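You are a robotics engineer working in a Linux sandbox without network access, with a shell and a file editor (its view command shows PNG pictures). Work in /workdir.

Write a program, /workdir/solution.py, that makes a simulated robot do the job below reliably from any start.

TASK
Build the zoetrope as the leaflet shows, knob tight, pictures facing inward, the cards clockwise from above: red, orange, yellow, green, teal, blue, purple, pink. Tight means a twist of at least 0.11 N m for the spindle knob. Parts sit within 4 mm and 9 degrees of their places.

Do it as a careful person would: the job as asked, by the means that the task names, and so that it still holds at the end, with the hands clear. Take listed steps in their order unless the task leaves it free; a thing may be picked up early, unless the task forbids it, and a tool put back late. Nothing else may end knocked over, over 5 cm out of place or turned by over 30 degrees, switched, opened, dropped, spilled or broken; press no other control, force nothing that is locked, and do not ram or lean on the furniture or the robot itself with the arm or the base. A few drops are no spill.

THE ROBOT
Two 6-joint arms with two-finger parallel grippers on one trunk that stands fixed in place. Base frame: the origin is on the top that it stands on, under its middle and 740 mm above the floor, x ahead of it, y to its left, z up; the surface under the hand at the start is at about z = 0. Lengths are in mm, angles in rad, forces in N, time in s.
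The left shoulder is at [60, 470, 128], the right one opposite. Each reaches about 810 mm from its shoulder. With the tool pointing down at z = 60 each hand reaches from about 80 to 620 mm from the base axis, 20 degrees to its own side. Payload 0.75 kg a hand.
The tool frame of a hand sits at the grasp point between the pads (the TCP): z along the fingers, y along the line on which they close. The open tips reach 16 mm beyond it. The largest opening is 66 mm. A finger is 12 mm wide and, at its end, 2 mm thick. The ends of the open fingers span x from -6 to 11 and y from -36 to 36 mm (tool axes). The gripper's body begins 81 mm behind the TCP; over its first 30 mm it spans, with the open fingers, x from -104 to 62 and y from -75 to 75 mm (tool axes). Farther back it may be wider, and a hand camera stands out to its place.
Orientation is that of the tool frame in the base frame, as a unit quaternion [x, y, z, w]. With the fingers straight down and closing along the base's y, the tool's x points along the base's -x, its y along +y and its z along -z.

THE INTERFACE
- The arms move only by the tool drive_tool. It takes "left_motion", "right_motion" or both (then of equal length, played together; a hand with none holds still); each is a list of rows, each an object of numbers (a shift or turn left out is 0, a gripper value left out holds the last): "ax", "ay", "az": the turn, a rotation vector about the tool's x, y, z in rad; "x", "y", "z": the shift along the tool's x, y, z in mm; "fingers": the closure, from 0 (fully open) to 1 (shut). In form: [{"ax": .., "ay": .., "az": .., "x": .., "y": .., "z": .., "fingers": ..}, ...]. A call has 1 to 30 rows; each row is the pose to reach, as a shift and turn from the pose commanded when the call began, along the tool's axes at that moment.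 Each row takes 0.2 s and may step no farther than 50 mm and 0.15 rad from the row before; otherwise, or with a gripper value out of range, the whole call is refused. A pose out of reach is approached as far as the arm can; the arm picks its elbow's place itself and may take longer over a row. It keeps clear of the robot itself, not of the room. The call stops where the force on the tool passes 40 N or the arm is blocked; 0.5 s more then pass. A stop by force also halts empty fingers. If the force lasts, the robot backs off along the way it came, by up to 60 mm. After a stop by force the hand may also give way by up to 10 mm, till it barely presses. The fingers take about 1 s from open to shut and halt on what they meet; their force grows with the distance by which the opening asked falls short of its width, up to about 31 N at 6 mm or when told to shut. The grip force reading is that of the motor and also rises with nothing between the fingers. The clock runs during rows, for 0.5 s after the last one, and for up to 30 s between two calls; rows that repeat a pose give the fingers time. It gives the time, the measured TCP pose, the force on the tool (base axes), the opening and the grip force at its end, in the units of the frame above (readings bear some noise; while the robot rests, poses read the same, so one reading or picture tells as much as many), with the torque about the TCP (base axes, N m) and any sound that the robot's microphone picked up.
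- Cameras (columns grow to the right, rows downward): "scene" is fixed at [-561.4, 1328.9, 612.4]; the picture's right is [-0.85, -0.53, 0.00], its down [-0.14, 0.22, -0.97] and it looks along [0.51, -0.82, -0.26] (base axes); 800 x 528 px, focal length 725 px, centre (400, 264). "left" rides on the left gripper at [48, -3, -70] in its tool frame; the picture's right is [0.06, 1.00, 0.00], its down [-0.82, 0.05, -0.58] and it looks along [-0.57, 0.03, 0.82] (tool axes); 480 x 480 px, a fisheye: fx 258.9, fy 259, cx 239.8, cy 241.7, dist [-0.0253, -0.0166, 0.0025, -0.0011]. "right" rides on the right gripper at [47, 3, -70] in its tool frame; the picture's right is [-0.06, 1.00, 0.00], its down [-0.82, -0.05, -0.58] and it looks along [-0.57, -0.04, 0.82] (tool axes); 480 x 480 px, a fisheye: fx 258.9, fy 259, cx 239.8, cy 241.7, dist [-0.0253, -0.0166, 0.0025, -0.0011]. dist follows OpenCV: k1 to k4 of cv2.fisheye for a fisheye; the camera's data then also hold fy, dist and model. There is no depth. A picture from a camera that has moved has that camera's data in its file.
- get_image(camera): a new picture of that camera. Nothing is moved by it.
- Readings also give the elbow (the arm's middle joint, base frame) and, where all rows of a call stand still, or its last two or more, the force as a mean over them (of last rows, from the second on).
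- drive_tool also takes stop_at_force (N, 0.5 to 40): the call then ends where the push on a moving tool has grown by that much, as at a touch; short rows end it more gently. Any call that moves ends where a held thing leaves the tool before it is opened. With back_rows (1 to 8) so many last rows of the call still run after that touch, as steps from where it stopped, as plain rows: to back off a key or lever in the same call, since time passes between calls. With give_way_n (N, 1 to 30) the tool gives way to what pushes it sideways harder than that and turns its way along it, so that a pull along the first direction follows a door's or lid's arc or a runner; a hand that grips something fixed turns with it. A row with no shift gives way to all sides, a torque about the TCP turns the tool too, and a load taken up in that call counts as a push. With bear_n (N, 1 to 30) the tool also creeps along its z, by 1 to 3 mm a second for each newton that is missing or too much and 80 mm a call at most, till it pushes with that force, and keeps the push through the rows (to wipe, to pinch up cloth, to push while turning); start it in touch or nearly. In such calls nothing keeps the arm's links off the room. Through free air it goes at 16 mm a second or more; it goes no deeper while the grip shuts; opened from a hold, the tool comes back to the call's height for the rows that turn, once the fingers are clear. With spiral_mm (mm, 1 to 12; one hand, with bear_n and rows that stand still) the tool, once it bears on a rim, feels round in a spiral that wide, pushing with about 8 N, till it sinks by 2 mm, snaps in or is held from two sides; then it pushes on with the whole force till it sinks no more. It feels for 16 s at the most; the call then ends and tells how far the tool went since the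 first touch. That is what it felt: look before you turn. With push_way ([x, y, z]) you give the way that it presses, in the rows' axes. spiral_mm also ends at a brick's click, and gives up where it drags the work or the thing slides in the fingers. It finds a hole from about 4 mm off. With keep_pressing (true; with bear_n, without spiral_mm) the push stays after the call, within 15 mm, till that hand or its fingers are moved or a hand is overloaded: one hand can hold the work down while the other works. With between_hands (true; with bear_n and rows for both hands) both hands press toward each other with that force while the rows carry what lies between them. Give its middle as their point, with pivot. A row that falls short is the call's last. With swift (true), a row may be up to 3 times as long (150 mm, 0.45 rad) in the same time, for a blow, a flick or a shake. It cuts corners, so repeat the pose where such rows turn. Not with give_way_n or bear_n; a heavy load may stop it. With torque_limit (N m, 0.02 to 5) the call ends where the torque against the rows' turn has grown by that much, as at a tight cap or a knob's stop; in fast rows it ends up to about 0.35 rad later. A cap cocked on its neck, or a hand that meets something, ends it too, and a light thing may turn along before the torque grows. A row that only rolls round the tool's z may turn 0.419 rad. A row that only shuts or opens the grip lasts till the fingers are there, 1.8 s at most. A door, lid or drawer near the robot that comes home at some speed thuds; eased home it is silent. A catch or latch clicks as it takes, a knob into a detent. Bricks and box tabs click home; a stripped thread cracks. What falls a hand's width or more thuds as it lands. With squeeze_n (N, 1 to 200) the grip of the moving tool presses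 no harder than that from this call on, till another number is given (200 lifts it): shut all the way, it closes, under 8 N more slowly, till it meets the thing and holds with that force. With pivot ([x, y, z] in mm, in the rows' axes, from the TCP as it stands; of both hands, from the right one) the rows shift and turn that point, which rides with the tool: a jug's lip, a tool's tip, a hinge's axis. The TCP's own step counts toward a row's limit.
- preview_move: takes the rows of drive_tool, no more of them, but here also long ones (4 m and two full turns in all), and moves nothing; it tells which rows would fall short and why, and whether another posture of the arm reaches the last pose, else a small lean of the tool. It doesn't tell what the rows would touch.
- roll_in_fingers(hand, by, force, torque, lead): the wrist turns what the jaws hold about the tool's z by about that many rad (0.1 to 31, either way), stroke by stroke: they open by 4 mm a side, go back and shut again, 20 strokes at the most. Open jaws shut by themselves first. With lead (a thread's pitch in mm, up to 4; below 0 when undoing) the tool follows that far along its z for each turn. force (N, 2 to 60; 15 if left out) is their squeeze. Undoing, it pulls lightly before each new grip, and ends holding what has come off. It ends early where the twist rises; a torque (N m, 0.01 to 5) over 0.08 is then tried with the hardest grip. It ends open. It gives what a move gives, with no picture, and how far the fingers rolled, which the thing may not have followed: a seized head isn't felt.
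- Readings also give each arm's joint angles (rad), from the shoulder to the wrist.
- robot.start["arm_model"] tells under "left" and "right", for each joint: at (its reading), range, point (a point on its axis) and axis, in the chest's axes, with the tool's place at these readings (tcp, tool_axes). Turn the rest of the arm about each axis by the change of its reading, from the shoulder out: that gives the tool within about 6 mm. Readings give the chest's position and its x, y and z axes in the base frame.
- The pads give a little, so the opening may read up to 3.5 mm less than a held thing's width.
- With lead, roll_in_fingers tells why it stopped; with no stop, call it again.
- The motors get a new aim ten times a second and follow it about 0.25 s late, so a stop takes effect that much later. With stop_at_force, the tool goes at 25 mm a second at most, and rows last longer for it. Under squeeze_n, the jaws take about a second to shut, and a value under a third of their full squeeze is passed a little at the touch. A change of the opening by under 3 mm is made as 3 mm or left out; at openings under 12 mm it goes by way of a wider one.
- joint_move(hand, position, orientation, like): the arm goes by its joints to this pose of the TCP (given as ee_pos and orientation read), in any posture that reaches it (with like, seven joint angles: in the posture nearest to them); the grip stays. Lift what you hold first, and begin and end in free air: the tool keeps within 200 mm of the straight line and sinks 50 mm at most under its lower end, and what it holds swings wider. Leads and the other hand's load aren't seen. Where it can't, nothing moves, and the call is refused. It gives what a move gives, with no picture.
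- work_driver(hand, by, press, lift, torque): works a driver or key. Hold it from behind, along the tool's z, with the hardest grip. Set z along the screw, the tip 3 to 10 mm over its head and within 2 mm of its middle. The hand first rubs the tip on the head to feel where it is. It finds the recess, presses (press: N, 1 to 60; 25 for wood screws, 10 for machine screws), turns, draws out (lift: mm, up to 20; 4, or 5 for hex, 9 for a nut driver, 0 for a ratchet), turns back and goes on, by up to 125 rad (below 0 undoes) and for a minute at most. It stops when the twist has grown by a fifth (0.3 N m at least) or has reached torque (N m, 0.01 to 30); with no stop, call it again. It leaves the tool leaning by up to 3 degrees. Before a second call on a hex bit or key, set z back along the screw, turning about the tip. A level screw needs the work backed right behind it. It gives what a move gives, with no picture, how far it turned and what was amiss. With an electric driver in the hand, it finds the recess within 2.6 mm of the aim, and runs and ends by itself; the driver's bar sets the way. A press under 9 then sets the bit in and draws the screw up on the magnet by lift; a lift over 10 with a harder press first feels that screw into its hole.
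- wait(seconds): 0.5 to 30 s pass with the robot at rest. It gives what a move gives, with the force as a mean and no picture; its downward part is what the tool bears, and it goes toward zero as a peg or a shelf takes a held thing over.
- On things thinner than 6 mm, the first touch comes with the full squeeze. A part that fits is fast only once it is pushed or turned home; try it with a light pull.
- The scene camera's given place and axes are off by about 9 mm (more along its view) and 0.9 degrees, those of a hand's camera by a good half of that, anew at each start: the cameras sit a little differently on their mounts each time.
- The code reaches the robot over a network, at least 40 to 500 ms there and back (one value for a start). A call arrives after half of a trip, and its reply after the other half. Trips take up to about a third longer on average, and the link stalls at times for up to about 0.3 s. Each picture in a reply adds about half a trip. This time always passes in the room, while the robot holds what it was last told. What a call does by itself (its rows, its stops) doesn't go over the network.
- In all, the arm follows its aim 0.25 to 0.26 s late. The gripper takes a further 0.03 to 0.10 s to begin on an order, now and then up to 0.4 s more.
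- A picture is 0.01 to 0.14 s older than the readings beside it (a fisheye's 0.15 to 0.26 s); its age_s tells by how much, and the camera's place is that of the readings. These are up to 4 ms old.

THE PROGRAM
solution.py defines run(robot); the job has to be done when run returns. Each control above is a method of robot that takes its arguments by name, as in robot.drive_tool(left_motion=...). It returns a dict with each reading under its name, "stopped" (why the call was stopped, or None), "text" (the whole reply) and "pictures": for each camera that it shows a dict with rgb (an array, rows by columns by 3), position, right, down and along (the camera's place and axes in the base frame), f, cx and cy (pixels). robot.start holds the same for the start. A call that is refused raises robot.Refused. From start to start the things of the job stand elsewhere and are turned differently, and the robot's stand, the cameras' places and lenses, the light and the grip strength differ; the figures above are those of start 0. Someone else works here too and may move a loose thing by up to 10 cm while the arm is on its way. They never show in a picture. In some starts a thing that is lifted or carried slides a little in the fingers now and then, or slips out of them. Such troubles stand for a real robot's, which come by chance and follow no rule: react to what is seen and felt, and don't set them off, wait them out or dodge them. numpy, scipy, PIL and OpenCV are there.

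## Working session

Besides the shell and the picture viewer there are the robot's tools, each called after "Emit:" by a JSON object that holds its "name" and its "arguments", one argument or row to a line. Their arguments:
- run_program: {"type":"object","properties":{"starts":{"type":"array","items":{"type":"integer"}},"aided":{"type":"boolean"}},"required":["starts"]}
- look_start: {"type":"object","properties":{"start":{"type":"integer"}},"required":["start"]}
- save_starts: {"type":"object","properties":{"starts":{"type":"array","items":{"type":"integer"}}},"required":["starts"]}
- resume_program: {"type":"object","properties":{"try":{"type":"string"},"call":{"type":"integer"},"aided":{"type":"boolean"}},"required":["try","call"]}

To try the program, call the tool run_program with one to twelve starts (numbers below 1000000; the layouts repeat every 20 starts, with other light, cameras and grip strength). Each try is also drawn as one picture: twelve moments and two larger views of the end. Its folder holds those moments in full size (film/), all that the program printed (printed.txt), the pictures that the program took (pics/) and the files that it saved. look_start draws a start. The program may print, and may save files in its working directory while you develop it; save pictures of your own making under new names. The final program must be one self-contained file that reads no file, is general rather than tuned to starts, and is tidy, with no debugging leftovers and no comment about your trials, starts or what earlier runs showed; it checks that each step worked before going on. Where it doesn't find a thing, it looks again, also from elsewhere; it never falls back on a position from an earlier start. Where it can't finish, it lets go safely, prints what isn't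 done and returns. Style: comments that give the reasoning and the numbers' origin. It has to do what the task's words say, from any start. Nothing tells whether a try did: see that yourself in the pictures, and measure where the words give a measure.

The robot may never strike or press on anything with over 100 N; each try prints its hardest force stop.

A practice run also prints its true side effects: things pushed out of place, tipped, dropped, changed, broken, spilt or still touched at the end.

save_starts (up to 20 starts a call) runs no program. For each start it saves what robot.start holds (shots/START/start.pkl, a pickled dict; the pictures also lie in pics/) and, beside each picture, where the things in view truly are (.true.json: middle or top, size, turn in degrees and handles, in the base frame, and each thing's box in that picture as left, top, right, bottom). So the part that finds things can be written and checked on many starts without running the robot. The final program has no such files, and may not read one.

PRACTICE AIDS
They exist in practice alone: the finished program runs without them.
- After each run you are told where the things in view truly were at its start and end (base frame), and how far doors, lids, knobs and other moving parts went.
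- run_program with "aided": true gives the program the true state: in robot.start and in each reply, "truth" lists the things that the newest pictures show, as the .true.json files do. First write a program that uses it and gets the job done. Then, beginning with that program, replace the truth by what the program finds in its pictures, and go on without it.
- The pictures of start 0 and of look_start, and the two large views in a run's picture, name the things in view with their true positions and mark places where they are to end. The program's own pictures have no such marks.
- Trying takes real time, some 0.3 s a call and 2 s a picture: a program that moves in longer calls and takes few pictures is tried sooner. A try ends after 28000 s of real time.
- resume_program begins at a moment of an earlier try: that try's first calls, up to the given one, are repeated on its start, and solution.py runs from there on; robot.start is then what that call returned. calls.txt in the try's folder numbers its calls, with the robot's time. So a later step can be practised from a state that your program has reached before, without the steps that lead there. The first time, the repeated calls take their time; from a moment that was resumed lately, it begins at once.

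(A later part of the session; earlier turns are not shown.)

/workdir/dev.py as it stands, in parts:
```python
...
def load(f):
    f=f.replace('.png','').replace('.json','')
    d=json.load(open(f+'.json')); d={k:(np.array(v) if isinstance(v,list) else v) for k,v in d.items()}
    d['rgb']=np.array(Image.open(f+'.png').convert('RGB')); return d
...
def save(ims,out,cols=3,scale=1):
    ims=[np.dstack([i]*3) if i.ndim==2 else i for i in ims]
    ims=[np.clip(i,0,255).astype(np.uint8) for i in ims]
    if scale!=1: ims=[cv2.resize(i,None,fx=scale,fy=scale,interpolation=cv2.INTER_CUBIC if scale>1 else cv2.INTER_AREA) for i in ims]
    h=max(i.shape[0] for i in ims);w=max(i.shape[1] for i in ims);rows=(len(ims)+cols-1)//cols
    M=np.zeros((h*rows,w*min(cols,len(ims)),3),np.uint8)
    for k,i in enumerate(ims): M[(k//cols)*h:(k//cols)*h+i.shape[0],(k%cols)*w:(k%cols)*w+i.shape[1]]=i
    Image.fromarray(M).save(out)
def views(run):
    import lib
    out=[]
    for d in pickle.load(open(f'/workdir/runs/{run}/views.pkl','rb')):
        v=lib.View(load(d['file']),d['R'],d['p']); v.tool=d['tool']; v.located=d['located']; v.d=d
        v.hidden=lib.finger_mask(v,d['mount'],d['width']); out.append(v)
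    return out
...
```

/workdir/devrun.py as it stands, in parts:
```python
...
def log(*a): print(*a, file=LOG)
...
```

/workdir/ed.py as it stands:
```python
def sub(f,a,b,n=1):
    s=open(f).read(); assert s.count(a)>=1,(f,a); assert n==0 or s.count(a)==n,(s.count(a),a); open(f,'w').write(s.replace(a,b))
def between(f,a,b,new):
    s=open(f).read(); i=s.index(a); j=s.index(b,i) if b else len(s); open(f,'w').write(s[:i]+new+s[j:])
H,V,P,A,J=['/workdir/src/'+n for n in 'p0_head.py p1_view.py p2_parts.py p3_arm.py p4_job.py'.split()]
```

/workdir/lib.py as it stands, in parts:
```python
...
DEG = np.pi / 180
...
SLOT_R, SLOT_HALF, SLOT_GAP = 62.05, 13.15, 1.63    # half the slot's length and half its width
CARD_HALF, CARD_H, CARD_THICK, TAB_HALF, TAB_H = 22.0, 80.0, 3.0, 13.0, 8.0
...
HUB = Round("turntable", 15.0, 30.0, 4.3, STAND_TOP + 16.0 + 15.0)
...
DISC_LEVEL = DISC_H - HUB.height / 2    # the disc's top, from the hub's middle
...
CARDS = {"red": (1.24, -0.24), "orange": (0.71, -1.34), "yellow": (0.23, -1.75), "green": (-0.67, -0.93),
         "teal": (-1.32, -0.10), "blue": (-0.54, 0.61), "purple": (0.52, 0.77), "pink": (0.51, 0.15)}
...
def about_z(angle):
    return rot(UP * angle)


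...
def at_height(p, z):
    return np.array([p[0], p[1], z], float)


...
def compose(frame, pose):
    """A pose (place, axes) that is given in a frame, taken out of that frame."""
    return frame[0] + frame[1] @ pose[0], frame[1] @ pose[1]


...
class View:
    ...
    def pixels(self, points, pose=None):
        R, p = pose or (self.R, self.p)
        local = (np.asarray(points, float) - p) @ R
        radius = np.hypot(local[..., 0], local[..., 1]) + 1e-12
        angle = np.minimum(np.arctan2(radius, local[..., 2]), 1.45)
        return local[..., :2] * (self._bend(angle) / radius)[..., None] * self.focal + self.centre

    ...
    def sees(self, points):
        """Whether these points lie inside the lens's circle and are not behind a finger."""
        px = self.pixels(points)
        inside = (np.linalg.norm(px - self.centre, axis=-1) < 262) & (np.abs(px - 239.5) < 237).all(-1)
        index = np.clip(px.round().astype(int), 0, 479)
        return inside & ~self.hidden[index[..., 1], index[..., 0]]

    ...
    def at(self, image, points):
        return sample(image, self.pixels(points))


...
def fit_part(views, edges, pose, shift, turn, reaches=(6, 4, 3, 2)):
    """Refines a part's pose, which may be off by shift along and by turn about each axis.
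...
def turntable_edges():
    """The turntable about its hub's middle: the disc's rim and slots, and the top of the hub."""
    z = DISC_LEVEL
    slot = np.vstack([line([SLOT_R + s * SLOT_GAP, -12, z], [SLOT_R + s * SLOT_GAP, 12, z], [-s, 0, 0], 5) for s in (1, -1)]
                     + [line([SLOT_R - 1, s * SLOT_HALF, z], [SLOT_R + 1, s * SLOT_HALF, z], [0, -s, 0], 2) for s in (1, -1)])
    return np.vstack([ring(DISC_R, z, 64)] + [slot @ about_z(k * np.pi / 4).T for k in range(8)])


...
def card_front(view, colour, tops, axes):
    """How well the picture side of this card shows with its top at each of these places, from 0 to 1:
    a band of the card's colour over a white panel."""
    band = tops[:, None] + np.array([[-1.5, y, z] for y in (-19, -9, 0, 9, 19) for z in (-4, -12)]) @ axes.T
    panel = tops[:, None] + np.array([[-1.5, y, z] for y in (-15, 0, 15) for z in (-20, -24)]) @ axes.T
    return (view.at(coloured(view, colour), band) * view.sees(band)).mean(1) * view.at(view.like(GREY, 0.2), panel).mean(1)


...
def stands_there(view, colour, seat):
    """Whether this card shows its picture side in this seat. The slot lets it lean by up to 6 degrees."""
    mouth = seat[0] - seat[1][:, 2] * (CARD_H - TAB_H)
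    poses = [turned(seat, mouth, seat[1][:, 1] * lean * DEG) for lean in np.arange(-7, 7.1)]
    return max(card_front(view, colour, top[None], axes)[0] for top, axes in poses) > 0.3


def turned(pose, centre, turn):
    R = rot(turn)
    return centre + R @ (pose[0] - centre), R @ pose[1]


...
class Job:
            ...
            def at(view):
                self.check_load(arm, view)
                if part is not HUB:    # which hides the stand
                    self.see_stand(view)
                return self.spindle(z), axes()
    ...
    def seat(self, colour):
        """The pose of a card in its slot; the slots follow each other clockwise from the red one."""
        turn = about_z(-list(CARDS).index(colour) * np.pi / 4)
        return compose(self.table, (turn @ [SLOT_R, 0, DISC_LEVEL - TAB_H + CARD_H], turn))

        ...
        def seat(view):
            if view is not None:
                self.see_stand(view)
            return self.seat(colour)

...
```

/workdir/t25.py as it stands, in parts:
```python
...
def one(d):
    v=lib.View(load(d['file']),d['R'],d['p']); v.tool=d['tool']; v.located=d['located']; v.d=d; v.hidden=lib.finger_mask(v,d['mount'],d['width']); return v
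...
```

```bash
cd /workdir && sed -n 330,625p src/p4_job.py; cat t30.py; cat devrun.py; cat devhook.py; cat build.sh
```

```text
            return at

        self.travel(arm, (self.spindle(SPINDLE_TOP + 30) - axes() @ mouth(), axes()))
        arm.move((self.spindle(SPINDLE_TOP + 16) - axes() @ mouth(), axes()), stride=5)
        view = self.line_up(arm, mouth, aim(SPINDLE_TOP + 4), (0.55, 0.55, 5))
        # The knob's bore takes 5 mm of the tip before its thread bears; the others go on to the shaft.
        self.lower(arm, view, mouth(), SPINDLE_TOP - (7 if part is KNOB else 8))
        view = self.look(arm)
        self.check_load(arm, view)
        if (view.tool[0] + view.tool[1] @ mouth())[2] > SPINDLE_TOP - 2.5:
            raise Trouble(f"the {part.name} has missed the spindle")
        self.threaded.append(part)
        if part is KNOB:
            return arm.move(raised(arm.pose(), -1.5), stride=3)    # some 1 N, for the thread to take
        # The stand is light and the fit is close, so the hand would rock it on the way down:
        # the part slides the last bit by itself.
        arm.nudge(mouth(), self.spindle(0) - view.tool[0] - view.tool[1] @ mouth(), 0)
        self.lower(arm, view, mouth(), part.home - part.height / 2 + (8 if part is COLLAR else 16), 4)
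        arm.relax()
        arm.release(2 * part.radius + 14)
        arm.move(raised(arm.pose(), 135 - arm.pose()[0][2]), stride=12)

    def height_on_spindle(self, view, part):
        """The height of the middle of a part that has been put on the spindle."""
        edges = {COLLAR: ring(COLLAR.radius, COLLAR.height / 2), HUB: ring(DISC_R, DISC_LEVEL, 64),
                 KNOB: ring(BRASS_R, KNOB.height / 2, 24, -1)}[part]    # the knob is as dark as the shaded disc
        fits = [fit_part([view], edges, (self.spindle(z), np.eye(3)), [0.3, 0.3, 3], 0, (3, 2))
                for z in np.arange(part.home, SPINDLE_TOP + part.height / 2 + 3, 2)]
        pose, match = max(fits, key=lambda fit: fit[1])
        if match < 0.5:
            raise Trouble(f"the {part.name} does not show on the spindle")
        return pose[0][2]

    def fetch(self, part):
        """Returns the arm that holds the part so that it can go on the spindle."""
        arm = self.left if self.left.load is part else self.right if self.right.load is part else self.pick(part)
        for _ in range(2):
            if not self.fits_spindle(arm, part, lean_for(arm.held[1][:, 2])):
                self.set_down(arm)
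                arm = self.pick(part)
        return arm

    def mount(self, part):
        arm = self.right
        if part in self.threaded:    # an earlier attempt got that far: the part is still there, or it has come off
            self.travel(arm, (self.spindle(135), hand_down(arm.outward(self.stand[0]))), 2 * part.radius + 14)
            self.threaded.remove(part)
            self.height_on_spindle(self.look(arm), part)
            self.threaded.append(part)
        else:
            arm = self.fetch(part)
            self.put_on_spindle(arm)
        if part is KNOB:
            self.screw_down()
            return self.tighten()
        view = self.look(arm)
        height = self.height_on_spindle(view, part)
        if height > part.home + (6 if part is COLLAR else 2):    # the small collar shows its height less well
            self.work_down(part, height)
            raise Trouble(f"the {part.name} is not down on the spindle")
        if part is HUB:
            self.table = (self.spindle(HUB.home), about_z(slot_phase(view, self.spindle(DISC_TOP))))
        self.see_stand(view)

    def work_down(self, part, height):
        """Frees a part that hangs on the shaft, with a twist and a light push."""
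        arm = self.right
        self.travel(arm, (self.spindle(135), hand_down(arm.outward(self.stand[0]))), 2 * part.radius + 14)
        self.centre_hand(0, height + PINCH_HEIGHT[part] - 3, 0.7)
        arm.grip(0, 15)
        place, axes = arm.pose()
        arm.move((place - min(height - part.home, 8) * UP, about_z(0.4) @ axes), stride=2)
        arm.grip(2 * part.radius + 14)

    # --- the knob ---

    def centre_hand(self, wrist, z, tolerance):
        """Brings the right hand's axis on to the spindle's, at this height of the fingertips and with its last joint at wrist."""
        arm, axes = self.right, hand_down(self.right.outward(self.stand[0]) - wrist)

        def aim(view):
            self.see_stand(view)
            return self.spindle(z), axes

        return self.line_up(arm, lambda: TIP * UP, aim, (tolerance, tolerance, 2.7))

    def twist(self):
        """The torque about the vertical, as the mean of some noisy readings."""
        readings = [self.right.reply["right_torque"][2]]
        for _ in range(3):
            readings.append(self.robot.wait(seconds=0.5)["right_torque"][2])
        return np.mean(readings)

    def screw_down(self):
        """Screws the knob down in strokes of the wrist. The seat comes abruptly, and pads that slip on
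        it would drag the light stand along, so the strokes are slow and end on the torque."""
        arm, reach, stopped = self.right, 2.6, None
        for _ in range(15):    # the thread takes six turns
            if arm.load is None:
                height = self.height_on_spindle(self.look(arm), KNOB)
                if stopped and height < KNOB.home + 1.2:
                    return
                arm.roll(-reach - arm.q[5], 0.4)
                self.centre_hand(-reach, max(height - 4.5, SHAFT_TOP + 4), 0.7)
                arm.grip(0)
            stopped = arm.roll(reach - arm.q[5], 0.1, torque_limit=0.06)
            arm.release(2 * KNOB.radius + 12)
        raise Trouble("the knob does not come to its seat")

    def tighten(self):
        """Turns the seated knob on in small steps, each with a reading of the twist at rest."""
        arm = self.right
        arm.roll(-arm.q[5], 0.4)
        self.centre_hand(0, SHAFT_TOP + 4, 0.7)
        arm.grip(0)
        twists = []
        for _ in range(20):    # the twist grows by 0.014 N m a step
            arm.roll(0.02, 0.02)
            twists.append(self.twist())
            if np.mean(twists[-2:]) > TWIST_WANTED:
                break
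        arm.release(2 * KNOB.radius + 12)
        if max(twists) < 0.15:
            raise Trouble("the knob is not tight")

    # --- the cards ---

    def seat(self, colour):
        """The pose of a card in its slot; the slots follow each other clockwise from the red one."""
        turn = about_z(-list(CARDS).index(colour) * np.pi / 4)
        return compose(self.table, (turn @ [SLOT_R, 0, DISC_LEVEL - TAB_H + CARD_H], turn))

    def see_ring(self, yaw=-50 * DEG):
        """Looks into the ring from right above the spindle, where no card hides another or a slot."""
        arm, axes = self.right, hand_down(yaw, -12 * DEG)
        self.travel(arm, (self.spindle(265) - axes @ arm.mount[1], axes), FULL_OPENING)
        view = self.look(arm)
        self.see_stand(view)
        view.hidden = finger_mask(view, arm.mount, arm.width)
        return view

    def check_ring(self):
        """Makes sure that the cards put in so far stand in their slots, with their pictures inward."""
        amiss = self.seated
        for yaw in (-50 * DEG, -20 * DEG):
            view = self.see_ring(yaw)
            amiss = [colour for colour in amiss if not stands_there(view, colour, self.seat(colour))]
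            if not amiss:
                return
        raise Trouble(f"the {amiss[0]} card does not show in its slot")

    def turn_table(self, angle):
        """Turns the turntable by its hub. The light grip passes the narrower knob without touching it."""
        arm = self.right
        self.travel(arm, (self.spindle(150), hand_down(arm.outward(self.stand[0]) - angle / 2)), 40)
        self.centre_hand(angle / 2, 118, 1.5)
        self.centre_hand(angle / 2, DISC_TOP + 15, 0.7)
        if abs(arm.grip(0, 6) + 0.5 - 2 * HUB.radius) < 1.8:
            before = arm.q[5]
            arm.roll(-angle, 0.08)
            self.table = (self.table[0], about_z(yaw_of(self.table[1]) + before - arm.q[5]))
        arm.grip(40)
        arm.move(raised(arm.pose(), 70), stride=10)

    def present(self, colour, arm):
        """Turns the card's slot to the arm's station."""
        for _ in range(4):
            angle = wrap(STATION[arm.hand] - yaw_of(self.seat(colour)[1]))
            if abs(angle) < 7 * DEG:
                return
            self.turn_table(angle)
            self.see_ring()
        raise Trouble("the turntable does not turn")

    def card_hand(self, arm, card):
        """The hand's axes for a card in this pose: the camera looks along the card, away from the arm."""
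        return hand_down(yaw_of(card[1]) + (np.pi / 2 if arm is self.right else -np.pi / 2), CARD_LEAN)

    def pick_card(self, colour, arm):
        """Draws the card out of its holder."""
        card = (self.holders[colour], np.eye(3))
        axes = self.card_hand(arm, card)
        place = card[0] - CARD_PINCH * UP
        self.travel(arm, (place + 55 * UP - axes @ PINCH, axes), 20)
        self.look(arm)
        arm.move((place + 26 * UP - axes @ PINCH, axes), stride=8)
        view = self.line_up(arm, lambda: PINCH, lambda view: (place, axes), (1.2, 0.7, 2.7))
        if not 0.8 < arm.grip(0) < 3.6:
            arm.release(20)
            raise Trouble(f"the fingers have missed the {colour} card")
        held = within(view.tool, card)
        up = unit(held[1][:, 2] * [1, 0, 1])
        normal = np.array([0, np.sign(held[1][1, 0]), 0])
        arm.load, arm.held = colour, (held[0] * [1, 0, 1], np.c_[normal, np.cross(up, normal), up])
        arm.move(raised(arm.pose(), 26), stride=5)

    def insert_card(self, arm, seat, depth):
        """Stands the held card in a slot of this depth. seat(view) gives the pose that the card has there."""
        def foot():
            return arm.held[0] - arm.held[1][:, 2] * CARD_H

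        def over_slot(view, height, outside=0.0):
            top, own = seat(view)
            return top + own @ [outside, 0, depth - CARD_H] + height * UP, about_z(yaw_of(own)) @ arm.held[1].T

        def hand_at(place, axes):
            return place - axes @ foot(), axes

        # The card is measured just beside the slot, where nothing wooden lies behind its edge.
        self.travel(arm, hand_at(*over_slot(None, 30, 16)))
        view = self.look(arm)
        if arm.width < 0.8:
            raise Trouble(f"the {arm.load} card has slipped out of the fingers")
        arm.held = fit_held_card(view, arm.held, PINCH)
        arm.move(hand_at(*over_slot(view, 25, 3)), hand_at(*over_slot(None, 14)), stride=5)
        view = self.line_up(arm, foot, lambda view: over_slot(view, 4), (1.1, 0.45, 5))
        bottom = over_slot(None, -depth)[0][2]
        self.lower(arm, view, foot(), bottom - 1.5)
        view = self.look(arm)
        if (view.tool[0] + view.tool[1] @ foot())[2] > bottom + 2.5:
            raise Trouble(f"the {arm.load} card has missed its slot")
        arm.release(16)
        arm.move(raised(arm.pose(), 35), stride=8)

    def add_card(self, colour):
        def seat(view):
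            if view is not None:
                self.see_stand(view)
            return self.seat(colour)

        arm = self.left if self.holders[colour][1] > self.stand[0][1] else self.right
        if colour not in self.seated:
            if not self.seated:    # any slot will do for the first card
                self.table = (self.table[0], about_z(STATION[arm.hand] + wrap(yaw_of(self.table[1]) - STATION[arm.hand], np.pi / 4)))
            if arm.load is None:
                self.present(colour, arm)
                self.pick_card(colour, arm)
            self.insert_card(arm, seat, TAB_H)
            self.seated.append(colour)
        self.check_ring()

    # --- the whole ---

    def steps(self):
        yield "survey", self.survey
        yield COLLAR.name, lambda: self.mount(COLLAR)
        yield "room for the turntable", self.make_room
        yield HUB.name, lambda: self.mount(HUB)
        yield KNOB.name, lambda: self.mount(KNOB)
        for colour in CARDS:
            yield colour + " card", lambda: self.add_card(colour)

    def recover(self):
        """Takes the hands straight up out of whatever went wrong."""
        for arm in (self.left, self.right):
            if arm.load is not None and (arm.width < 0.8 or arm.load in self.threaded):
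                arm.release(40)
            if arm.pose()[0][2] < self.headroom(arm) - 5:
                arm.move(raised(arm.pose(), 30), stride=6)

    def work(self):
        """Each step is tried up to six times, and takes up where its last attempt ended."""
        for name, step in self.steps():
            for attempts_left in range(5, -1, -1):
                try:
                    if name not in self.done:
                        step()
                        self.done.append(name)
                except Trouble:
                    self.recover()
                    if not attempts_left:
                        raise

    def leave(self, arm):
        """Puts down what the hand still holds, and takes the hand clear."""
        for _ in range(3):
            try:
                if arm.load in CARDS:
                    self.insert_card(arm, lambda view: (self.holders[arm.load], np.eye(3)), HOLDER_TOP + CARD_H - CARD_TOP)
                elif arm.load is not None:
                    self.set_down(arm)
                return self.park(arm)
            except Trouble:
                self.recover()


def run(robot):
    job = Job(robot)
    try:
        job.work()
    except (Trouble, robot.Refused) as trouble:
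        print(f"Stopped: {trouble}. Not done:", ", ".join(name for name, _ in job.steps() if name not in job.done))
    else:
        print("The zoetrope is built.")
    job.leave(job.left)
    job.leave(job.right)
from t25 import *
# card_height on the ring views of earlier runs
for run in sys.argv[1:]:
    D=pickle.load(open(f'runs/{run}/views.pkl','rb')); o=np.r_[D[0]['truth']['zoetrope kit board']['centre'][:2],0]
    d=D[-1]; v=one(d); T=d['truth']; c=np.array(T['slotted turntable']['centre'])-o
    r=np.array(T['red picture card']['centre'])-o-c; pose=(at_height(c,HUB.home),about_z(np.arctan2(r[1],r[0])))
    pose=fit_part([v],turntable_edges(),pose,[1,1,.2],[.015,.015,.03],(4,3,2))[0]; out=[]
    for k,col in enumerate(CARDS):
        turn=about_z(-k*np.pi/4); seat=compose(pose,(turn@[SLOT_R,0,DISC_LEVEL-TAB_H+CARD_H],turn)); mouth=seat[0]-seat[1][:,2]*72; sc=[max(card_front(v,cc,t[None],a)[0] for t,a in [turned(seat,mouth,seat[1][:,1]*l*DEG) for l in range(-7,8)]) for cc in CARDS]; h=sc[k]; h2=max(sc[:k]+sc[k+1:])
        out.append('%s/%s t%d'%(h and '%.2f'%h,h2 and '%.2f'%h2,T[col+' picture card']['tilt']))
    print(run,'  '.join(out))
import sys, functools
LOG = open('log.txt', 'a', buffering=1)
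def log(*a): print(*a, file=LOG)
def fmt(x):
    if isinstance(x, Arm): return x.hand
    if isinstance(x, Round): return x.name
    if isinstance(x, View): return 'v%s' % getattr(x, 'id', '?')
    if isinstance(x, np.ndarray) and x.shape == (3, 3): return 'R' + str(tilt(x))
    if isinstance(x, np.ndarray): return str(x) if x.size < 9 else 'arr'
    if isinstance(x, (tuple, list)): return '(' + ' '.join(fmt(a) for a in x[:4]) + ')'
    if isinstance(x, float): return '%.3f' % x
    if callable(x): return ''
    return str(x)
DEPTH = [0]; JOB = [None]
def trace(cls, name, pre=True, extra=None):
    f = getattr(cls, name)
    def g(self, *a, **k):
        sp = JOB[0].robot; ind = '  ' * DEPTH[0]; head = '%s%s %s' % (ind, name, ' '.join(fmt(x) for x in a))
        if pre: log(head, '[call %d t %.0f]' % (sp.n, sp.t))
        DEPTH[0] += 1
        try: r = f(self, *a, **k)
        except Trouble as e: log(ind + name, 'TROUBLE', e); raise
        finally: DEPTH[0] -= 1
        if r is not None or not pre or extra: log(head if not pre else ind + name, '->', fmt(r), extra(self, r, *a) if extra else '')
        return r
    setattr(cls, name, g)
def truth_of(name):
    sp = JOB[0].robot
    for n, t in sp.truth.items():
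        if n.startswith(name + ' ') or n.endswith(' ' + name): return 'T:%s y%d t%d' % (np.array(t['centre']) - sp.o, t['yaw'], t['tilt'])
    return ''
def lname(a): return a.load if isinstance(a.load, str) else a.load.name if a.load else None
for n in 'survey search pick set_down put_on_spindle mount screw_down work_down tighten turn_table pick_card insert_card add_card line_up see_ring recover'.split():
    if hasattr(Job, n): trace(Job, n)
trace(Job, 'choose_grasp', False); trace(Job, 'sight', False, lambda j, r, v, p: truth_of(p.name)); trace(Job, 'close_on', False); trace(Job, 'twist', False)
trace(Job, 'height_on_spindle', False, lambda j, r, v, p: truth_of(p.name))
trace(Job, 'check_load', False, lambda j, r, a, v: '%s lean %.1f at %s %s' % (a.held[0], lean_for(a.held[1][:, 2]) / DEG, compose(v.tool, a.held)[0], truth_of(a.load.name)))
trace(Job, 'see_stand', False, lambda j, r, v: '%s %s' % (np.round(j.stand[0][:2], 2).tolist(), '' if j.table is None else '%s %.1f %s' % (tilt(j.table[1]), j.table[0][2], truth_of('turntable'))))
trace(Job, 'look', False, lambda j, r, a: '%s %s%s %s w%.1f %s' % ('' if r.located else 'UNLOC', r.tool[0], tilt(r.tool[1]), 'PRED %s' % (r.tool[0] - a.pose()[0]) if np.abs(r.tool[0] - a.pose()[0]).max() > .7 else '', a.width, truth_of(lname(a)) if a.load else ''))
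trace(Arm, 'grip', False); trace(Arm, 'roll', False); trace(Arm, 'passes', False); trace(Job, 'lower', False)
_move = Arm.move
def _m(self, *g, **k):
    _move(self, *g, **k); log('  ' * DEPTH[0] + 'move', self.hand, fmt(g[-1]), k.get('stride', ''), 'err', self.pose()[0] - g[-1][0])
Arm.move = _m
_fhc = fit_held_card
def fit_held_card(v, pose, pinch):
    r = _fhc(v, pose, pinch); log('  ' * DEPTH[0] + 'held card', r[0], 'foot', r[0] - 80 * r[1][:, 2]); return r
_st = stands_there
def stands_there(v, c, pose):
    r = _st(v, c, pose)
    if not r: log('  ring', c, None, truth_of(c))
    return r
LAST = [False]
def _s(self):
    for name, step in _steps(self):
        if name not in self.done and not LAST[0]:
            if name == STOP: raise Trouble('dev stop')
            checkpoint(self, self.robot, name.split()[0]); log('KNOB', truth_of('knob'))
        yield name, step
Job.steps = _s
_work = Job.work
def _w(self):
    try: _work(self)
    finally: LAST[0] = True
Job.work = _w
_Job = Job; STOP = None; RESUME = None
_run = run
def run(robot):
    global Job
    if RESUME: j = restore(RESUME, robot)
    else:
        sp = Spy(robot); sp.o = np.r_[sp.truth['zoetrope kit board']['centre'][:2], 0] if sp.truth else 0; j = _Job(sp)
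    JOB[0] = j; _Job.__new__ = lambda cls, r=None: j; _Job.__init__ = lambda s, r: None
    try: _run(j.robot)
    except Exception: log(traceback.format_exc()); print(traceback.format_exc()[-600:])
    log('END', j.done, j.robot.n, j.robot.t, j.robot.npic)


# ======== DEV ONLY ========
import pickle, os, time, traceback, glob
np.set_printoptions(precision=1, suppress=True, linewidth=200)
class Spy:
    def __init__(s, robot): s.r = robot; s.start = robot.start; s.Refused = robot.Refused; s.n = 0; s.npic = 0; s.truth = {}; s.t = 0; s.eat(robot.start)
    def eat(s, r):
        for t in r.get('truth') or []: s.truth[t['name']] = t
        s.t = r.get('time_s', s.t)
    def __getattr__(s, name):
        if name.startswith('__') or name == 'r': raise AttributeError(name)
        def call(**k):
            r = getattr(s.r, name)(**k); s.n += 1; s.eat(r)
            if name == 'get_image': s.npic += 1
            extra = [l for l in r['text'].split('\n') if not l.startswith(('time_s', 'left_', 'right_', 'chest', 'left joints', 'right joints', 'taken'))]
            if (extra or r['stopped']) and name != 'preview_move': log('    [%d %s %.0fs]' % (s.n, name, s.t), r['stopped'] or '', ' | '.join(extra)[:400])
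            return r
        return call
    def __getstate__(s): return dict(n=s.n, truth=s.truth, t=s.t, npic=s.npic, o=s.__dict__.get('o'))
    def __setstate__(s, d): s.__dict__.update(d)
VIEWS = []
_look = Arm.look
def _devlook(self, picture=None):
    v = _look(self, picture)
    fs = sorted(glob.glob('pics/*_%s.png' % self.hand), key=lambda f: int(os.path.basename(f).split('_')[0]))
    v.id = len(VIEWS)
    VIEWS.append(dict(id=v.id, hand=self.hand, file=os.path.abspath(fs[-1 if picture is None else 0]) if fs else None, R=v.R, p=v.p, tool=v.tool, located=v.located, mount=self.mount, width=self.width, n=self.robot.n, pred=self.pose(), q=self.q, truth=dict(self.robot.truth), tag=getattr(self, 'tag', '')))
    pickle.dump(VIEWS, open('views.pkl', 'wb'))
    return v
Arm.look = _devlook
def tilt(R): return np.degrees(np.r_[R[0, 2], R[1, 2], np.arctan2(-R[0, 1], R[1, 1])])
def checkpoint(obj, spy, name):
    def conv(o):
        if isinstance(o, (Arm, Calibration)) or type(o).__name__ in ('Job', 'Spy', 'Part', 'Card', 'Grip'):
            if id(o) in memo: return ('ref', memo[id(o)])
            memo[id(o)] = len(memo); k = memo[id(o)]
            d = o.__getstate__() if isinstance(o, Spy) else o.__dict__
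            return ('obj', k, type(o).__name__, {a: conv(b) for a, b in d.items() if a != 'reply'})
        if isinstance(o, View): return ('val', None)
        if isinstance(o, Round): return ('round', o.name)
        if isinstance(o, dict): return ('items', [(conv(a), conv(b)) for a, b in o.items()])
        if isinstance(o, dict): return ('dict', {a: conv(b) for a, b in o.items()})
        if isinstance(o, list): return ('list', [conv(b) for b in o])
        return ('val', o)
    memo = {}
    pickle.dump(conv(obj), open('ck_%s.pkl' % name, 'wb')); log('CHECKPOINT', name, 'call', spy.n, 't', spy.t)
def restore(path, robot):
    memo = {}
    def conv(t):
        if t[0] == 'ref': return memo[t[1]]
        if t[0] == 'obj':
            o = object.__new__(globals()[t[2]]); memo[t[1]] = o
            o.__dict__.update({a: conv(b) for a, b in t[3].items()})
            if t[2] == 'Spy': o.__dict__.update(r=robot, start=robot.start, Refused=robot.Refused)
            if t[2] == 'Arm': o.reply = robot.start
            return o
        if t[0] == 'round': return {p.name: p for p in (COLLAR, HUB, KNOB)}[t[1]]
        if t[0] == 'items': return {conv(a): conv(b) for a, b in t[1]}
        if t[0] == 'dict': return {a: conv(b) for a, b in t[1].items()}
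        if t[0] == 'list': return [conv(b) for b in t[1]]
        return t[1]
    return conv(pickle.load(open(path, 'rb')))
#!/bin/bash
# usage: build.sh [experiment files...]  (none = final)
cd /workdir; cat src/p*.py > lib.py
if [ $# -eq 0 ]; then cp lib.py solution.py; else cat lib.py devhook.py "$@" > solution.py; fi
python3 -c "import ast;ast.parse(open('solution.py').read())"
```

```bash
cd /workdir && cat t25.py | head -30; cat dev.py; cat sm.py; cat > t31.py <<'EOF'
from t25 import *
from PIL import Image
run=sys.argv[1]
D=pickle.load(open(f'runs/{run}/views.pkl','rb')); o=np.r_[D[0]['truth']['zoetrope kit board']['centre'][:2],0]
d=D[-1]; v=one(d); T=d['truth']; c=np.array(T['slotted turntable']['centre'])-o
r=np.array(T['red picture card']['centre'])-o-c; pose=(at_height(c,HUB.home),about_z(np.arctan2(r[1],r[0])))
pose=fit_part([v],turntable_edges(),pose,[1,1,.2],[.015,.015,.03],(4,3,2))[0]
im=cv2.resize(v.rgb.astype(np.uint8),None,fx=2,fy=2,interpolation=cv2.INTER_CUBIC)
for k,col in enumerate(CARDS):
    turn=about_z(-k*np.pi/4); seat=compose(pose,(turn@[SLOT_R,0,DISC_LEVEL-TAB_H+CARD_H],turn))
    band = seat[0] + np.array([[-1.5, y, z] for y in (-19, -9, 0, 9, 19) for z in (-4, -12)]) @ seat[1].T
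    panel = seat[0] + np.array([[-1.5, y, z] for y in (-15, 0, 15) for z in (-20, -24)]) @ seat[1].T
    for p in v.pixels(np.vstack([band,panel])): cv2.circle(im,tuple((2*p+.5).round().astype(int)),2,(255,0,255),-1)
    print(col, np.median(v.at(v.tint,band),0).round(2), CARDS[col], v.sees(band).sum(), np.median(v.at(v.tint,panel),0).round(2))
Image.fromarray(im).save('v/a.png')
EOF
python3 t31.py 021_start5
```

```text
from dev import *
from lib import *
import lib,sys,pickle
np.set_printoptions(precision=1,suppress=True,linewidth=200)
def one(d):
    v=lib.View(load(d['file']),d['R'],d['p']); v.tool=d['tool']; v.located=d['located']; v.d=d; v.hidden=lib.finger_mask(v,d['mount'],d['width']); return v
def cases(run):
    D=pickle.load(open(f'runs/{run}/views.pkl','rb')); L=open(f'runs/{run}/log.txt').read()
    o=np.r_[D[0]['truth']['zoetrope kit board']['centre'][:2],0]
    for b in L.split('CHECKPOINT '):
        c=b.split()[0] if b.strip() else ''
        if c not in CARDS or 'insert_card' not in b: continue
        g=int(re.findall(r'line_up -> v(\d+)',b[:b.index('insert_card')])[-1]); ins=b[b.index('insert_card'):]
        top=np.array(D[g]['truth'][c+' picture card']['centre'])-o+[0,0,40]
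        h=within(D[g]['tool'],(top,np.eye(3))); up=unit(h[1][:,2]*[1,0,1]); n=np.array([0,np.sign(h[1][1,0]),0]); prior=(h[0]*[1,0,1],np.c_[n,np.cross(up,n),up])
        first=ins.split('lower')[0]; ids=[int(x) for x in re.findall(r'look \w+ -> v(\d+)',first)]
        cen=np.array([within(D[i]['tool'],(np.array(D[i]['truth'][c+' picture card']['centre'])-o,np.eye(3)))[0] for i in ids])
        yield c,D,ids,prior,cen
if __name__=='__main__':
  ims=[]
  for run in ['021_start3','021_start5','022_start1','022_start2','022_start4','022_start7','022_start8']:
    for c,D,ids,prior,cen in cases(run):
        d=(cen.mean(0)-(prior[0]-40*prior[1][:,2]))@prior[1]; v=one(D[ids[0]]); f=fit_held_card(v,prior,PINCH); e=((f[0]-40*f[1][:,2])-cen.mean(0))@prior[1]
        if run[-1] in '378' or abs(d[1:]).max()>2: print(run[-1],c,D[ids[0]]['hand'][0],'true-prior(n,t,up)',d,'tilt',D[ids[0]]['truth'][c+' picture card']['tilt'],'fit-true',e)
        if run in('022_start8','022_start7') and c in('teal','blue','green'):
            p=(cen.mean(0)+40*prior[1][:,2],prior[1]); vh=v.from_hand(); s=np.sign(within(p,(vh.p,vh.R))[0][1])
            ims.append(crop(vh,(205,70,275,330),4,marks=[p[0]+np.array([[x,y*s,z] for x in(-1.5,1.5) for y,z in((-22,0),(22,0),(22,-72),(22,-36))])@p[1].T]))
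  save(ims,'v/a.png',6)
import json,numpy as np,cv2,pickle,glob,os,re
from PIL import Image
def load(f):
    f=f.replace('.png','').replace('.json','')
    d=json.load(open(f+'.json')); d={k:(np.array(v) if isinstance(v,list) else v) for k,v in d.items()}
    d['rgb']=np.array(Image.open(f+'.png').convert('RGB')); return d
def truth(i):
    t={}
    for c in ('scene','left','right'):
        for th in json.load(open(f'/workdir/shots/{i%20}/pics/000_{c}.true.json'))['things']: t[th['name']]=th
    return t
def save(ims,out,cols=3,scale=1):
    ims=[np.dstack([i]*3) if i.ndim==2 else i for i in ims]
    ims=[np.clip(i,0,255).astype(np.uint8) for i in ims]
    if scale!=1: ims=[cv2.resize(i,None,fx=scale,fy=scale,interpolation=cv2.INTER_CUBIC if scale>1 else cv2.INTER_AREA) for i in ims]
    h=max(i.shape[0] for i in ims);w=max(i.shape[1] for i in ims);rows=(len(ims)+cols-1)//cols
    M=np.zeros((h*rows,w*min(cols,len(ims)),3),np.uint8)
    for k,i in enumerate(ims): M[(k//cols)*h:(k//cols)*h+i.shape[0],(k%cols)*w:(k%cols)*w+i.shape[1]]=i
    Image.fromarray(M).save(out)
def views(run):
    import lib
    out=[]
    for d in pickle.load(open(f'/workdir/runs/{run}/views.pkl','rb')):
        v=lib.View(load(d['file']),d['R'],d['p']); v.tool=d['tool']; v.located=d['located']; v.d=d
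        v.hidden=lib.finger_mask(v,d['mount'],d['width']); out.append(v)
    return out
def gam(im,g=.65): return (255*(np.clip(im,0,255)/255)**g).astype(np.uint8)
def rectify(v,c,ex,ey,half,res,g=.6,tick=10):
    a=np.arange(-half[0],half[0],res); b=np.arange(-half[1],half[1],res)
    X=np.array(c,float)+a[None,:,None]*np.array(ex)+b[:,None,None]*np.array(ey)
    u=v.pixels(X).astype(np.float32)
    im=cv2.remap(gam(v.rgb,g),u[...,0],u[...,1],cv2.INTER_CUBIC)
    if tick:
      for k in range(-int(half[0]//tick)*tick,int(half[0]),tick):
        x=int((k+half[0])/res); cv2.line(im,(x,0),(x,8),(255,255,0)); cv2.putText(im,str(k),(x-8,20),0,.35,(255,255,0))
      for k in range(-int(half[1]//tick)*tick,int(half[1]),tick):
        x=int((k+half[1])/res); cv2.line(im,(0,x),(8,x),(255,255,0)); cv2.putText(im,str(k),(10,x+4),0,.35,(255,255,0))
    return im
def crop(v,box=(120,40,360,280),S=2,g=.65,marks=(),label=None):
    im=cv2.resize(gam(v.rgb[box[1]:box[3],box[0]:box[2]],g),None,fx=S,fy=S,interpolation=cv2.INTER_CUBIC)
    for k,X in enumerate(marks):
        for u in v.pixels(np.reshape(X,(-1,3))): cv2.circle(im,tuple(((u-box[:2]+.5)*S).astype(int).tolist()),1,[(255,0,0),(255,255,0),(0,255,255),(255,0,255)][k%4],-1)
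    cv2.putText(im,str(v.d['id'])+' '+str(v.d['tag']) if label is None else str(label),(3,14),0,.5,(255,255,0))
    return im
import sys,re,glob,pickle,numpy as np
for d in sorted(glob.glob('runs/%s_*'%sys.argv[1]),key=lambda s:int(s.split('start')[1])):
    L=open(d+'/log.txt').read(); ls=L.split('\n')
    tr=[]
    for l in ls:
        if 'TROUBLE' in l:
            m=l.split('TROUBLE ')[1]
            if not tr or tr[-1][1]!=m or l.startswith(tr[-1][0]): tr.append((l.split('TROUBLE')[0],m))
    ev=re.findall(r'\[(\d+) drive_tool[^\]]*\] stopped in row \d+ \(\w+ hand\): (?!the torque)([^;]*)',L)
    tw=re.findall(r'twist +-> ([-\d.]+)',L); kn=re.findall(r'KNOB T:.* y(-?\d+)',L)
    end=[l for l in ls if l.startswith('END')]
    V=pickle.load(open(d+'/views.pkl','rb')); T=V[-1]['truth']; c=np.array(T['slotted turntable']['centre'])
    cards=' '.join('%.0f/%d'%(np.hypot(*(np.array(t['centre'])-c)[:2])-62,t['tilt']) for n,t in ((n,T.get(n+' picture card')) for n in 'red orange yellow green teal blue purple pink'.split()) if t and t['centre'][2]>70)
    print(d[5:], end[0].split(']')[-1] if end else 'running','| unloc',L.count('UNLOC'),'| ring no',len(re.findall(r'ring \w+ None',L)),'| tw',' '.join(t[1:4] for t in tw),'| knob',*kn[-8:][::7],'| cards',cards)
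    if tr or ev: print('    ',[m for _,m in tr],ev)
    snd=set(re.findall(r'(?:sound|heard|microphone)[^|\n]*',L))
    if snd: print('    ',snd)
red [ 1.1 -0.2] (1.24, -0.24) 10 [ 0.  -0.1]
orange [ 0.7 -1.1] (0.71, -1.34) 10 [ 0.  -0.1]
yellow [ 0.2 -1.5] (0.23, -1.75) 10 [ 0.1 -0.2]
green [ 0.1 -0.2] (-0.67, -0.93) 0 [ 0.1 -0.1]
teal [-0.9 -0.1] (-1.32, -0.1) 5 [ 0.1 -0.2]
blue [-0.4  0.6] (-0.54, 0.61) 10 [ 0.  -0.1]
purple [0.2 0.2] (0.52, 0.77) 10 [ 0.  -0.1]
pink [ 0.3 -0.1] (0.51, 0.15) 10 [0.4 0.1]
```

View /workdir/v/a.png

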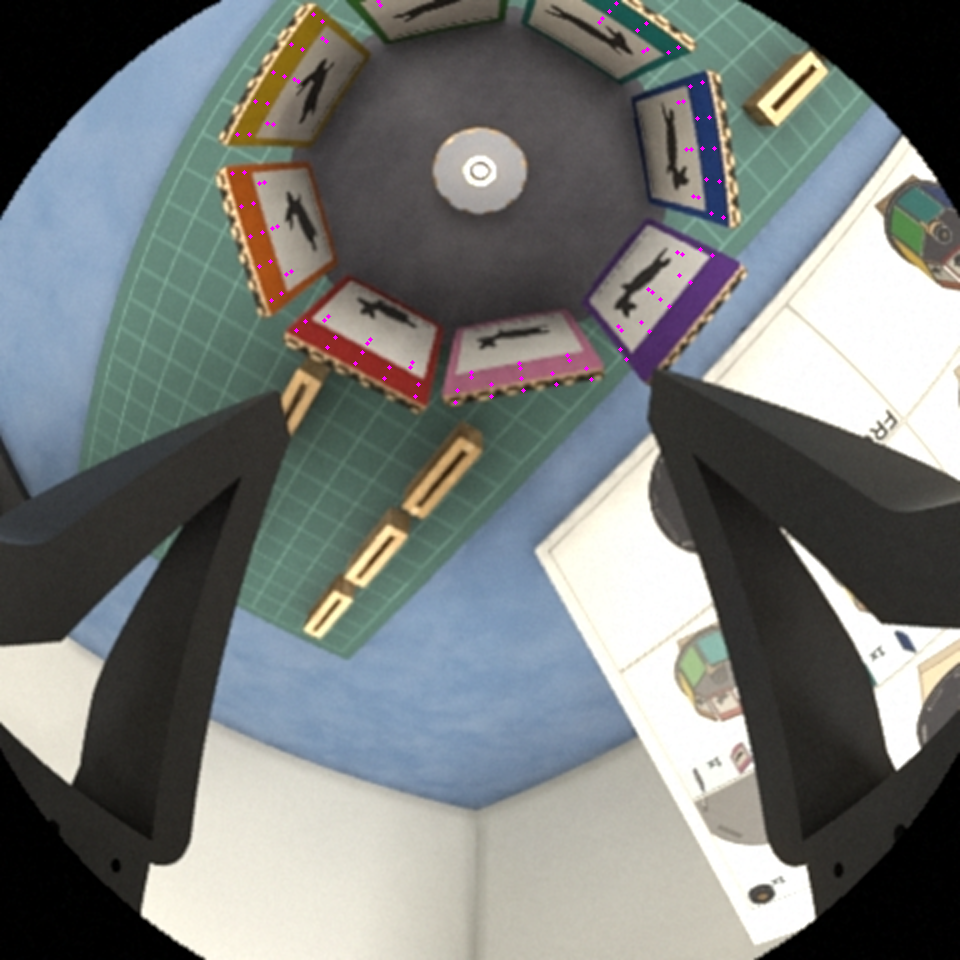

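```bash
cd /workdir && python3 t30.py 022_start{1,2,4,7,8}
```

```text
022_start1 0.90/0.10 t0  0.62/0.09 t0  0.50/0.22 t0  0.64/0.03 t0  0.44/0.03 t0  0.70/0.02 t0  0.67/0.16 t0  0.98/0.05 t0
022_start2 0.95/0.10 t0  0.93/0.16 t0  0.67/0.16 t0  0.52/0.05 t5  0.55/0.03 t0  0.72/0.03 t0  0.48/0.14 t0  0.96/0.05 t0
022_start4 0.86/0.11 t0  0.60/0.09 t0  0.52/0.16 t0  0.41/0.03 t4  0.36/0.03 t0  0.54/0.02 t0  0.55/0.15 t0  0.99/0.05 t0
022_start7 0.77/0.08 t0  0.51/0.08 t5  0.37/0.16 t5  0.44/0.03 t5  0.42/0.04 t0  0.60/0.03 t0  0.80/0.11 t0  0.98/0.06 t0
022_start8 0.90/0.12 t0  0.77/0.09 t0  0.74/0.32 t0  0.82/0.03 t0  0.63/0.02 t0  0.80/0.02 t0  0.85/0.16 t0  0.96/0.05 t0
```

```bash
cd /workdir && cat > t32.py <<'EOF'
from t25 import *
yes=[];no=[]
for run in sys.argv[1:]:
    D=pickle.load(open(f'runs/{run}/views.pkl','rb')); o=np.r_[D[0]['truth']['zoetrope kit board']['centre'][:2],0]
    L=open(f'runs/{run}/log.txt').read()
    for i in map(int,re.findall(r'see_ring -> v(\d+)',L)):
        d=D[i]; v=one(d); T=d['truth']; c=np.array(T['slotted turntable']['centre'])-o
        r=np.array(T['red picture card']['centre'])-o-c
        if np.hypot(*r[:2])>70: continue
        pose=(at_height(c,HUB.home),about_z(np.arctan2(r[1],r[0])))
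        pose=fit_part([v],turntable_edges(),pose,[1,1,.2],[.015,.015,.03],(4,3,2))[0]
        for k,col in enumerate(CARDS):
            turn=about_z(-k*np.pi/4); seat=compose(pose,(turn@[SLOT_R,0,DISC_LEVEL-TAB_H+CARD_H],turn)); mouth=seat[0]-seat[1][:,2]*72
            s=max(card_front(v,col,t[None],a)[0] for t,a in [turned(seat,mouth,seat[1][:,1]*l*DEG) for l in range(-7,8)])
            there=np.hypot(*(np.array(T[col+' picture card']['centre'])-o-c)[:2])<70
            (yes if there else no).append((round(float(s),2),run,i,col))
print(len(yes),sorted(yes)[:8]); print(len(no),sorted(no)[::-1][:8])
EOF
python3 t32.py 022_start{1,2,4,7,8}
```

```text
0 []
0 []
```

```bash
cd /workdir && grep -n "see_ring" runs/022_start1/log.txt | head -5; grep -n -A8 "see_ring" runs/022_start1/log.txt | sed -n 1,25p
```

```text
420:  see_ring  [call 385 t 467]
424:  see_ring -> () 
572:  see_ring  [call 513 t 604]
577:  see_ring -> (red) 
638:  see_ring  [call 569 t 674]
420:  see_ring  [call 385 t 467]
421-    move right ([ 22.4 -24.1 195.7] R[ -7.7   9.1 -50. ])  err [-0.8 -0.3 -1.7]
422-    look right -> v88  [ 22.6 -25.  194.1][ -7.7   8.8 -49.9]  w66.1 
423-    see_stand v88 -> None [10.41, -0.16] [-0.1  0.1 44.1] 56.1 T:[10.  0. 56.] y-136 t0
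424:  see_ring -> () 
425-  pick_card red left [call 388 t 473]
426-    move right ([ -70. -320.  215.] R[ 0.  0. 20.])  err [ 1.8 -0.5  3. ]
427-    move left ([ 84.1 213.2 141.9] R[  0.  -24.2 -90. ])  err [ 0.7  1.6 -0.3]
428-    look left -> v89  [ 85.9 215.4 141.9][ -0.4 -24.  -89.9]  w20.2 
429-    move left ([ 84.1 213.2 110.9] R[  0.  -24.2 -90. ]) 8 err [ 2.6  0.1 -0.5]
430-    line_up left   [1.2 0.7] [call 393 t 484]
431-      look left -> v90  [ 86.7 213.1 110.3][  0.1 -23.9 -89.4]  w20.2 
432-      move left ([ 84.1 213.2  86.9] R[  0.  -24.2 -90. ]) 3 err [ 0.6 -0.1  0.8]
--
572:  see_ring  [call 513 t 604]
573-    move right ([ 22.4 -24.  195.7] R[ -7.7   9.1 -50. ])  err [-0.4  1.5 -0.9]
574-    look right -> v126  [ 22.3 -22.6 195.4][ -7.8   9.1 -49.9]  w66.1 
575-    see_stand v126 -> None [10.53, 0.1] [-0.1  0.   0.1] 56.1 T:[10.  0. 56.] y-180 t0
576-  ring red True 0.65 -0.3
577:  see_ring -> (red) 
578-  pick_card orange right [call 516 t 609]
579-    move right ([  -0.7 -152.7  141.9] R[ 0.  24.2 90. ])  err [-1.2 -0.3  0.7]
580-    look right -> v127  [  -2.4 -153.1  141.5][-0.4 24.  90.1]  w19.6 
581-    move right ([  -0.7 -152.7  110.9] R[ 0.  24.2 90. ]) 8 err [-1.3 -0.7  0.5]
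582-    line_up right   [1.2 0.7] [call 521 t 621]
```

```bash
cd /workdir && sed -i "s/re.findall(r'see_ring -> v(\\\\d+)',L)/re.findall(r'see_ring .*\\\\n.*move.*\\\\n.*look right -> v(\\\\d+)',L)/" t32.py && grep -n findall t32.py && python3 t32.py 022_start{1,2,4,7,8}
```

```text
6:    for i in map(int,re.findall(r'see_ring .*\n.*move.*\n.*look right -> v(\d+)',L)):
180 [(0.36, '022_start4', 278, 'teal'), (0.37, '022_start4', 158, 'orange'), (0.37, '022_start7', 196, 'yellow'), (0.38, '022_start7', 184, 'yellow'), (0.41, '022_start4', 278, 'green'), (0.42, '022_start7', 196, 'teal'), (0.43, '022_start1', 142, 'orange'), (0.44, '022_start1', 267, 'teal')]
140 [(0.01, '022_start8', 172, 'blue'), (0.01, '022_start8', 154, 'teal'), (0.01, '022_start8', 154, 'blue'), (0.01, '022_start8', 129, 'teal'), (0.01, '022_start8', 129, 'green'), (0.01, '022_start8', 129, 'blue'), (0.01, '022_start8', 115, 'teal'), (0.01, '022_start8', 115, 'green')]
```

```bash
cd /workdir && python3 - <<'EOF'
from ed import *
sub(P,'''    """Whether this card shows its picture side in this seat. The slot lets it lean by up to 6 degrees."""''','''    """Whether this card shows its picture side in this seat. The slot lets it lean by up to 6 degrees.
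    Seen at a grazing angle, a card scores a third and more; an empty slot scores next to nothing."""''')
sub(P,"for top, axes in poses) > 0.3","for top, axes in poses) > 0.12")
EOF
./build.sh devrun.py && python3 -m pyflakes lib.py 2>&1 | head
```

```text
python3.13: No module named pyflakes
```

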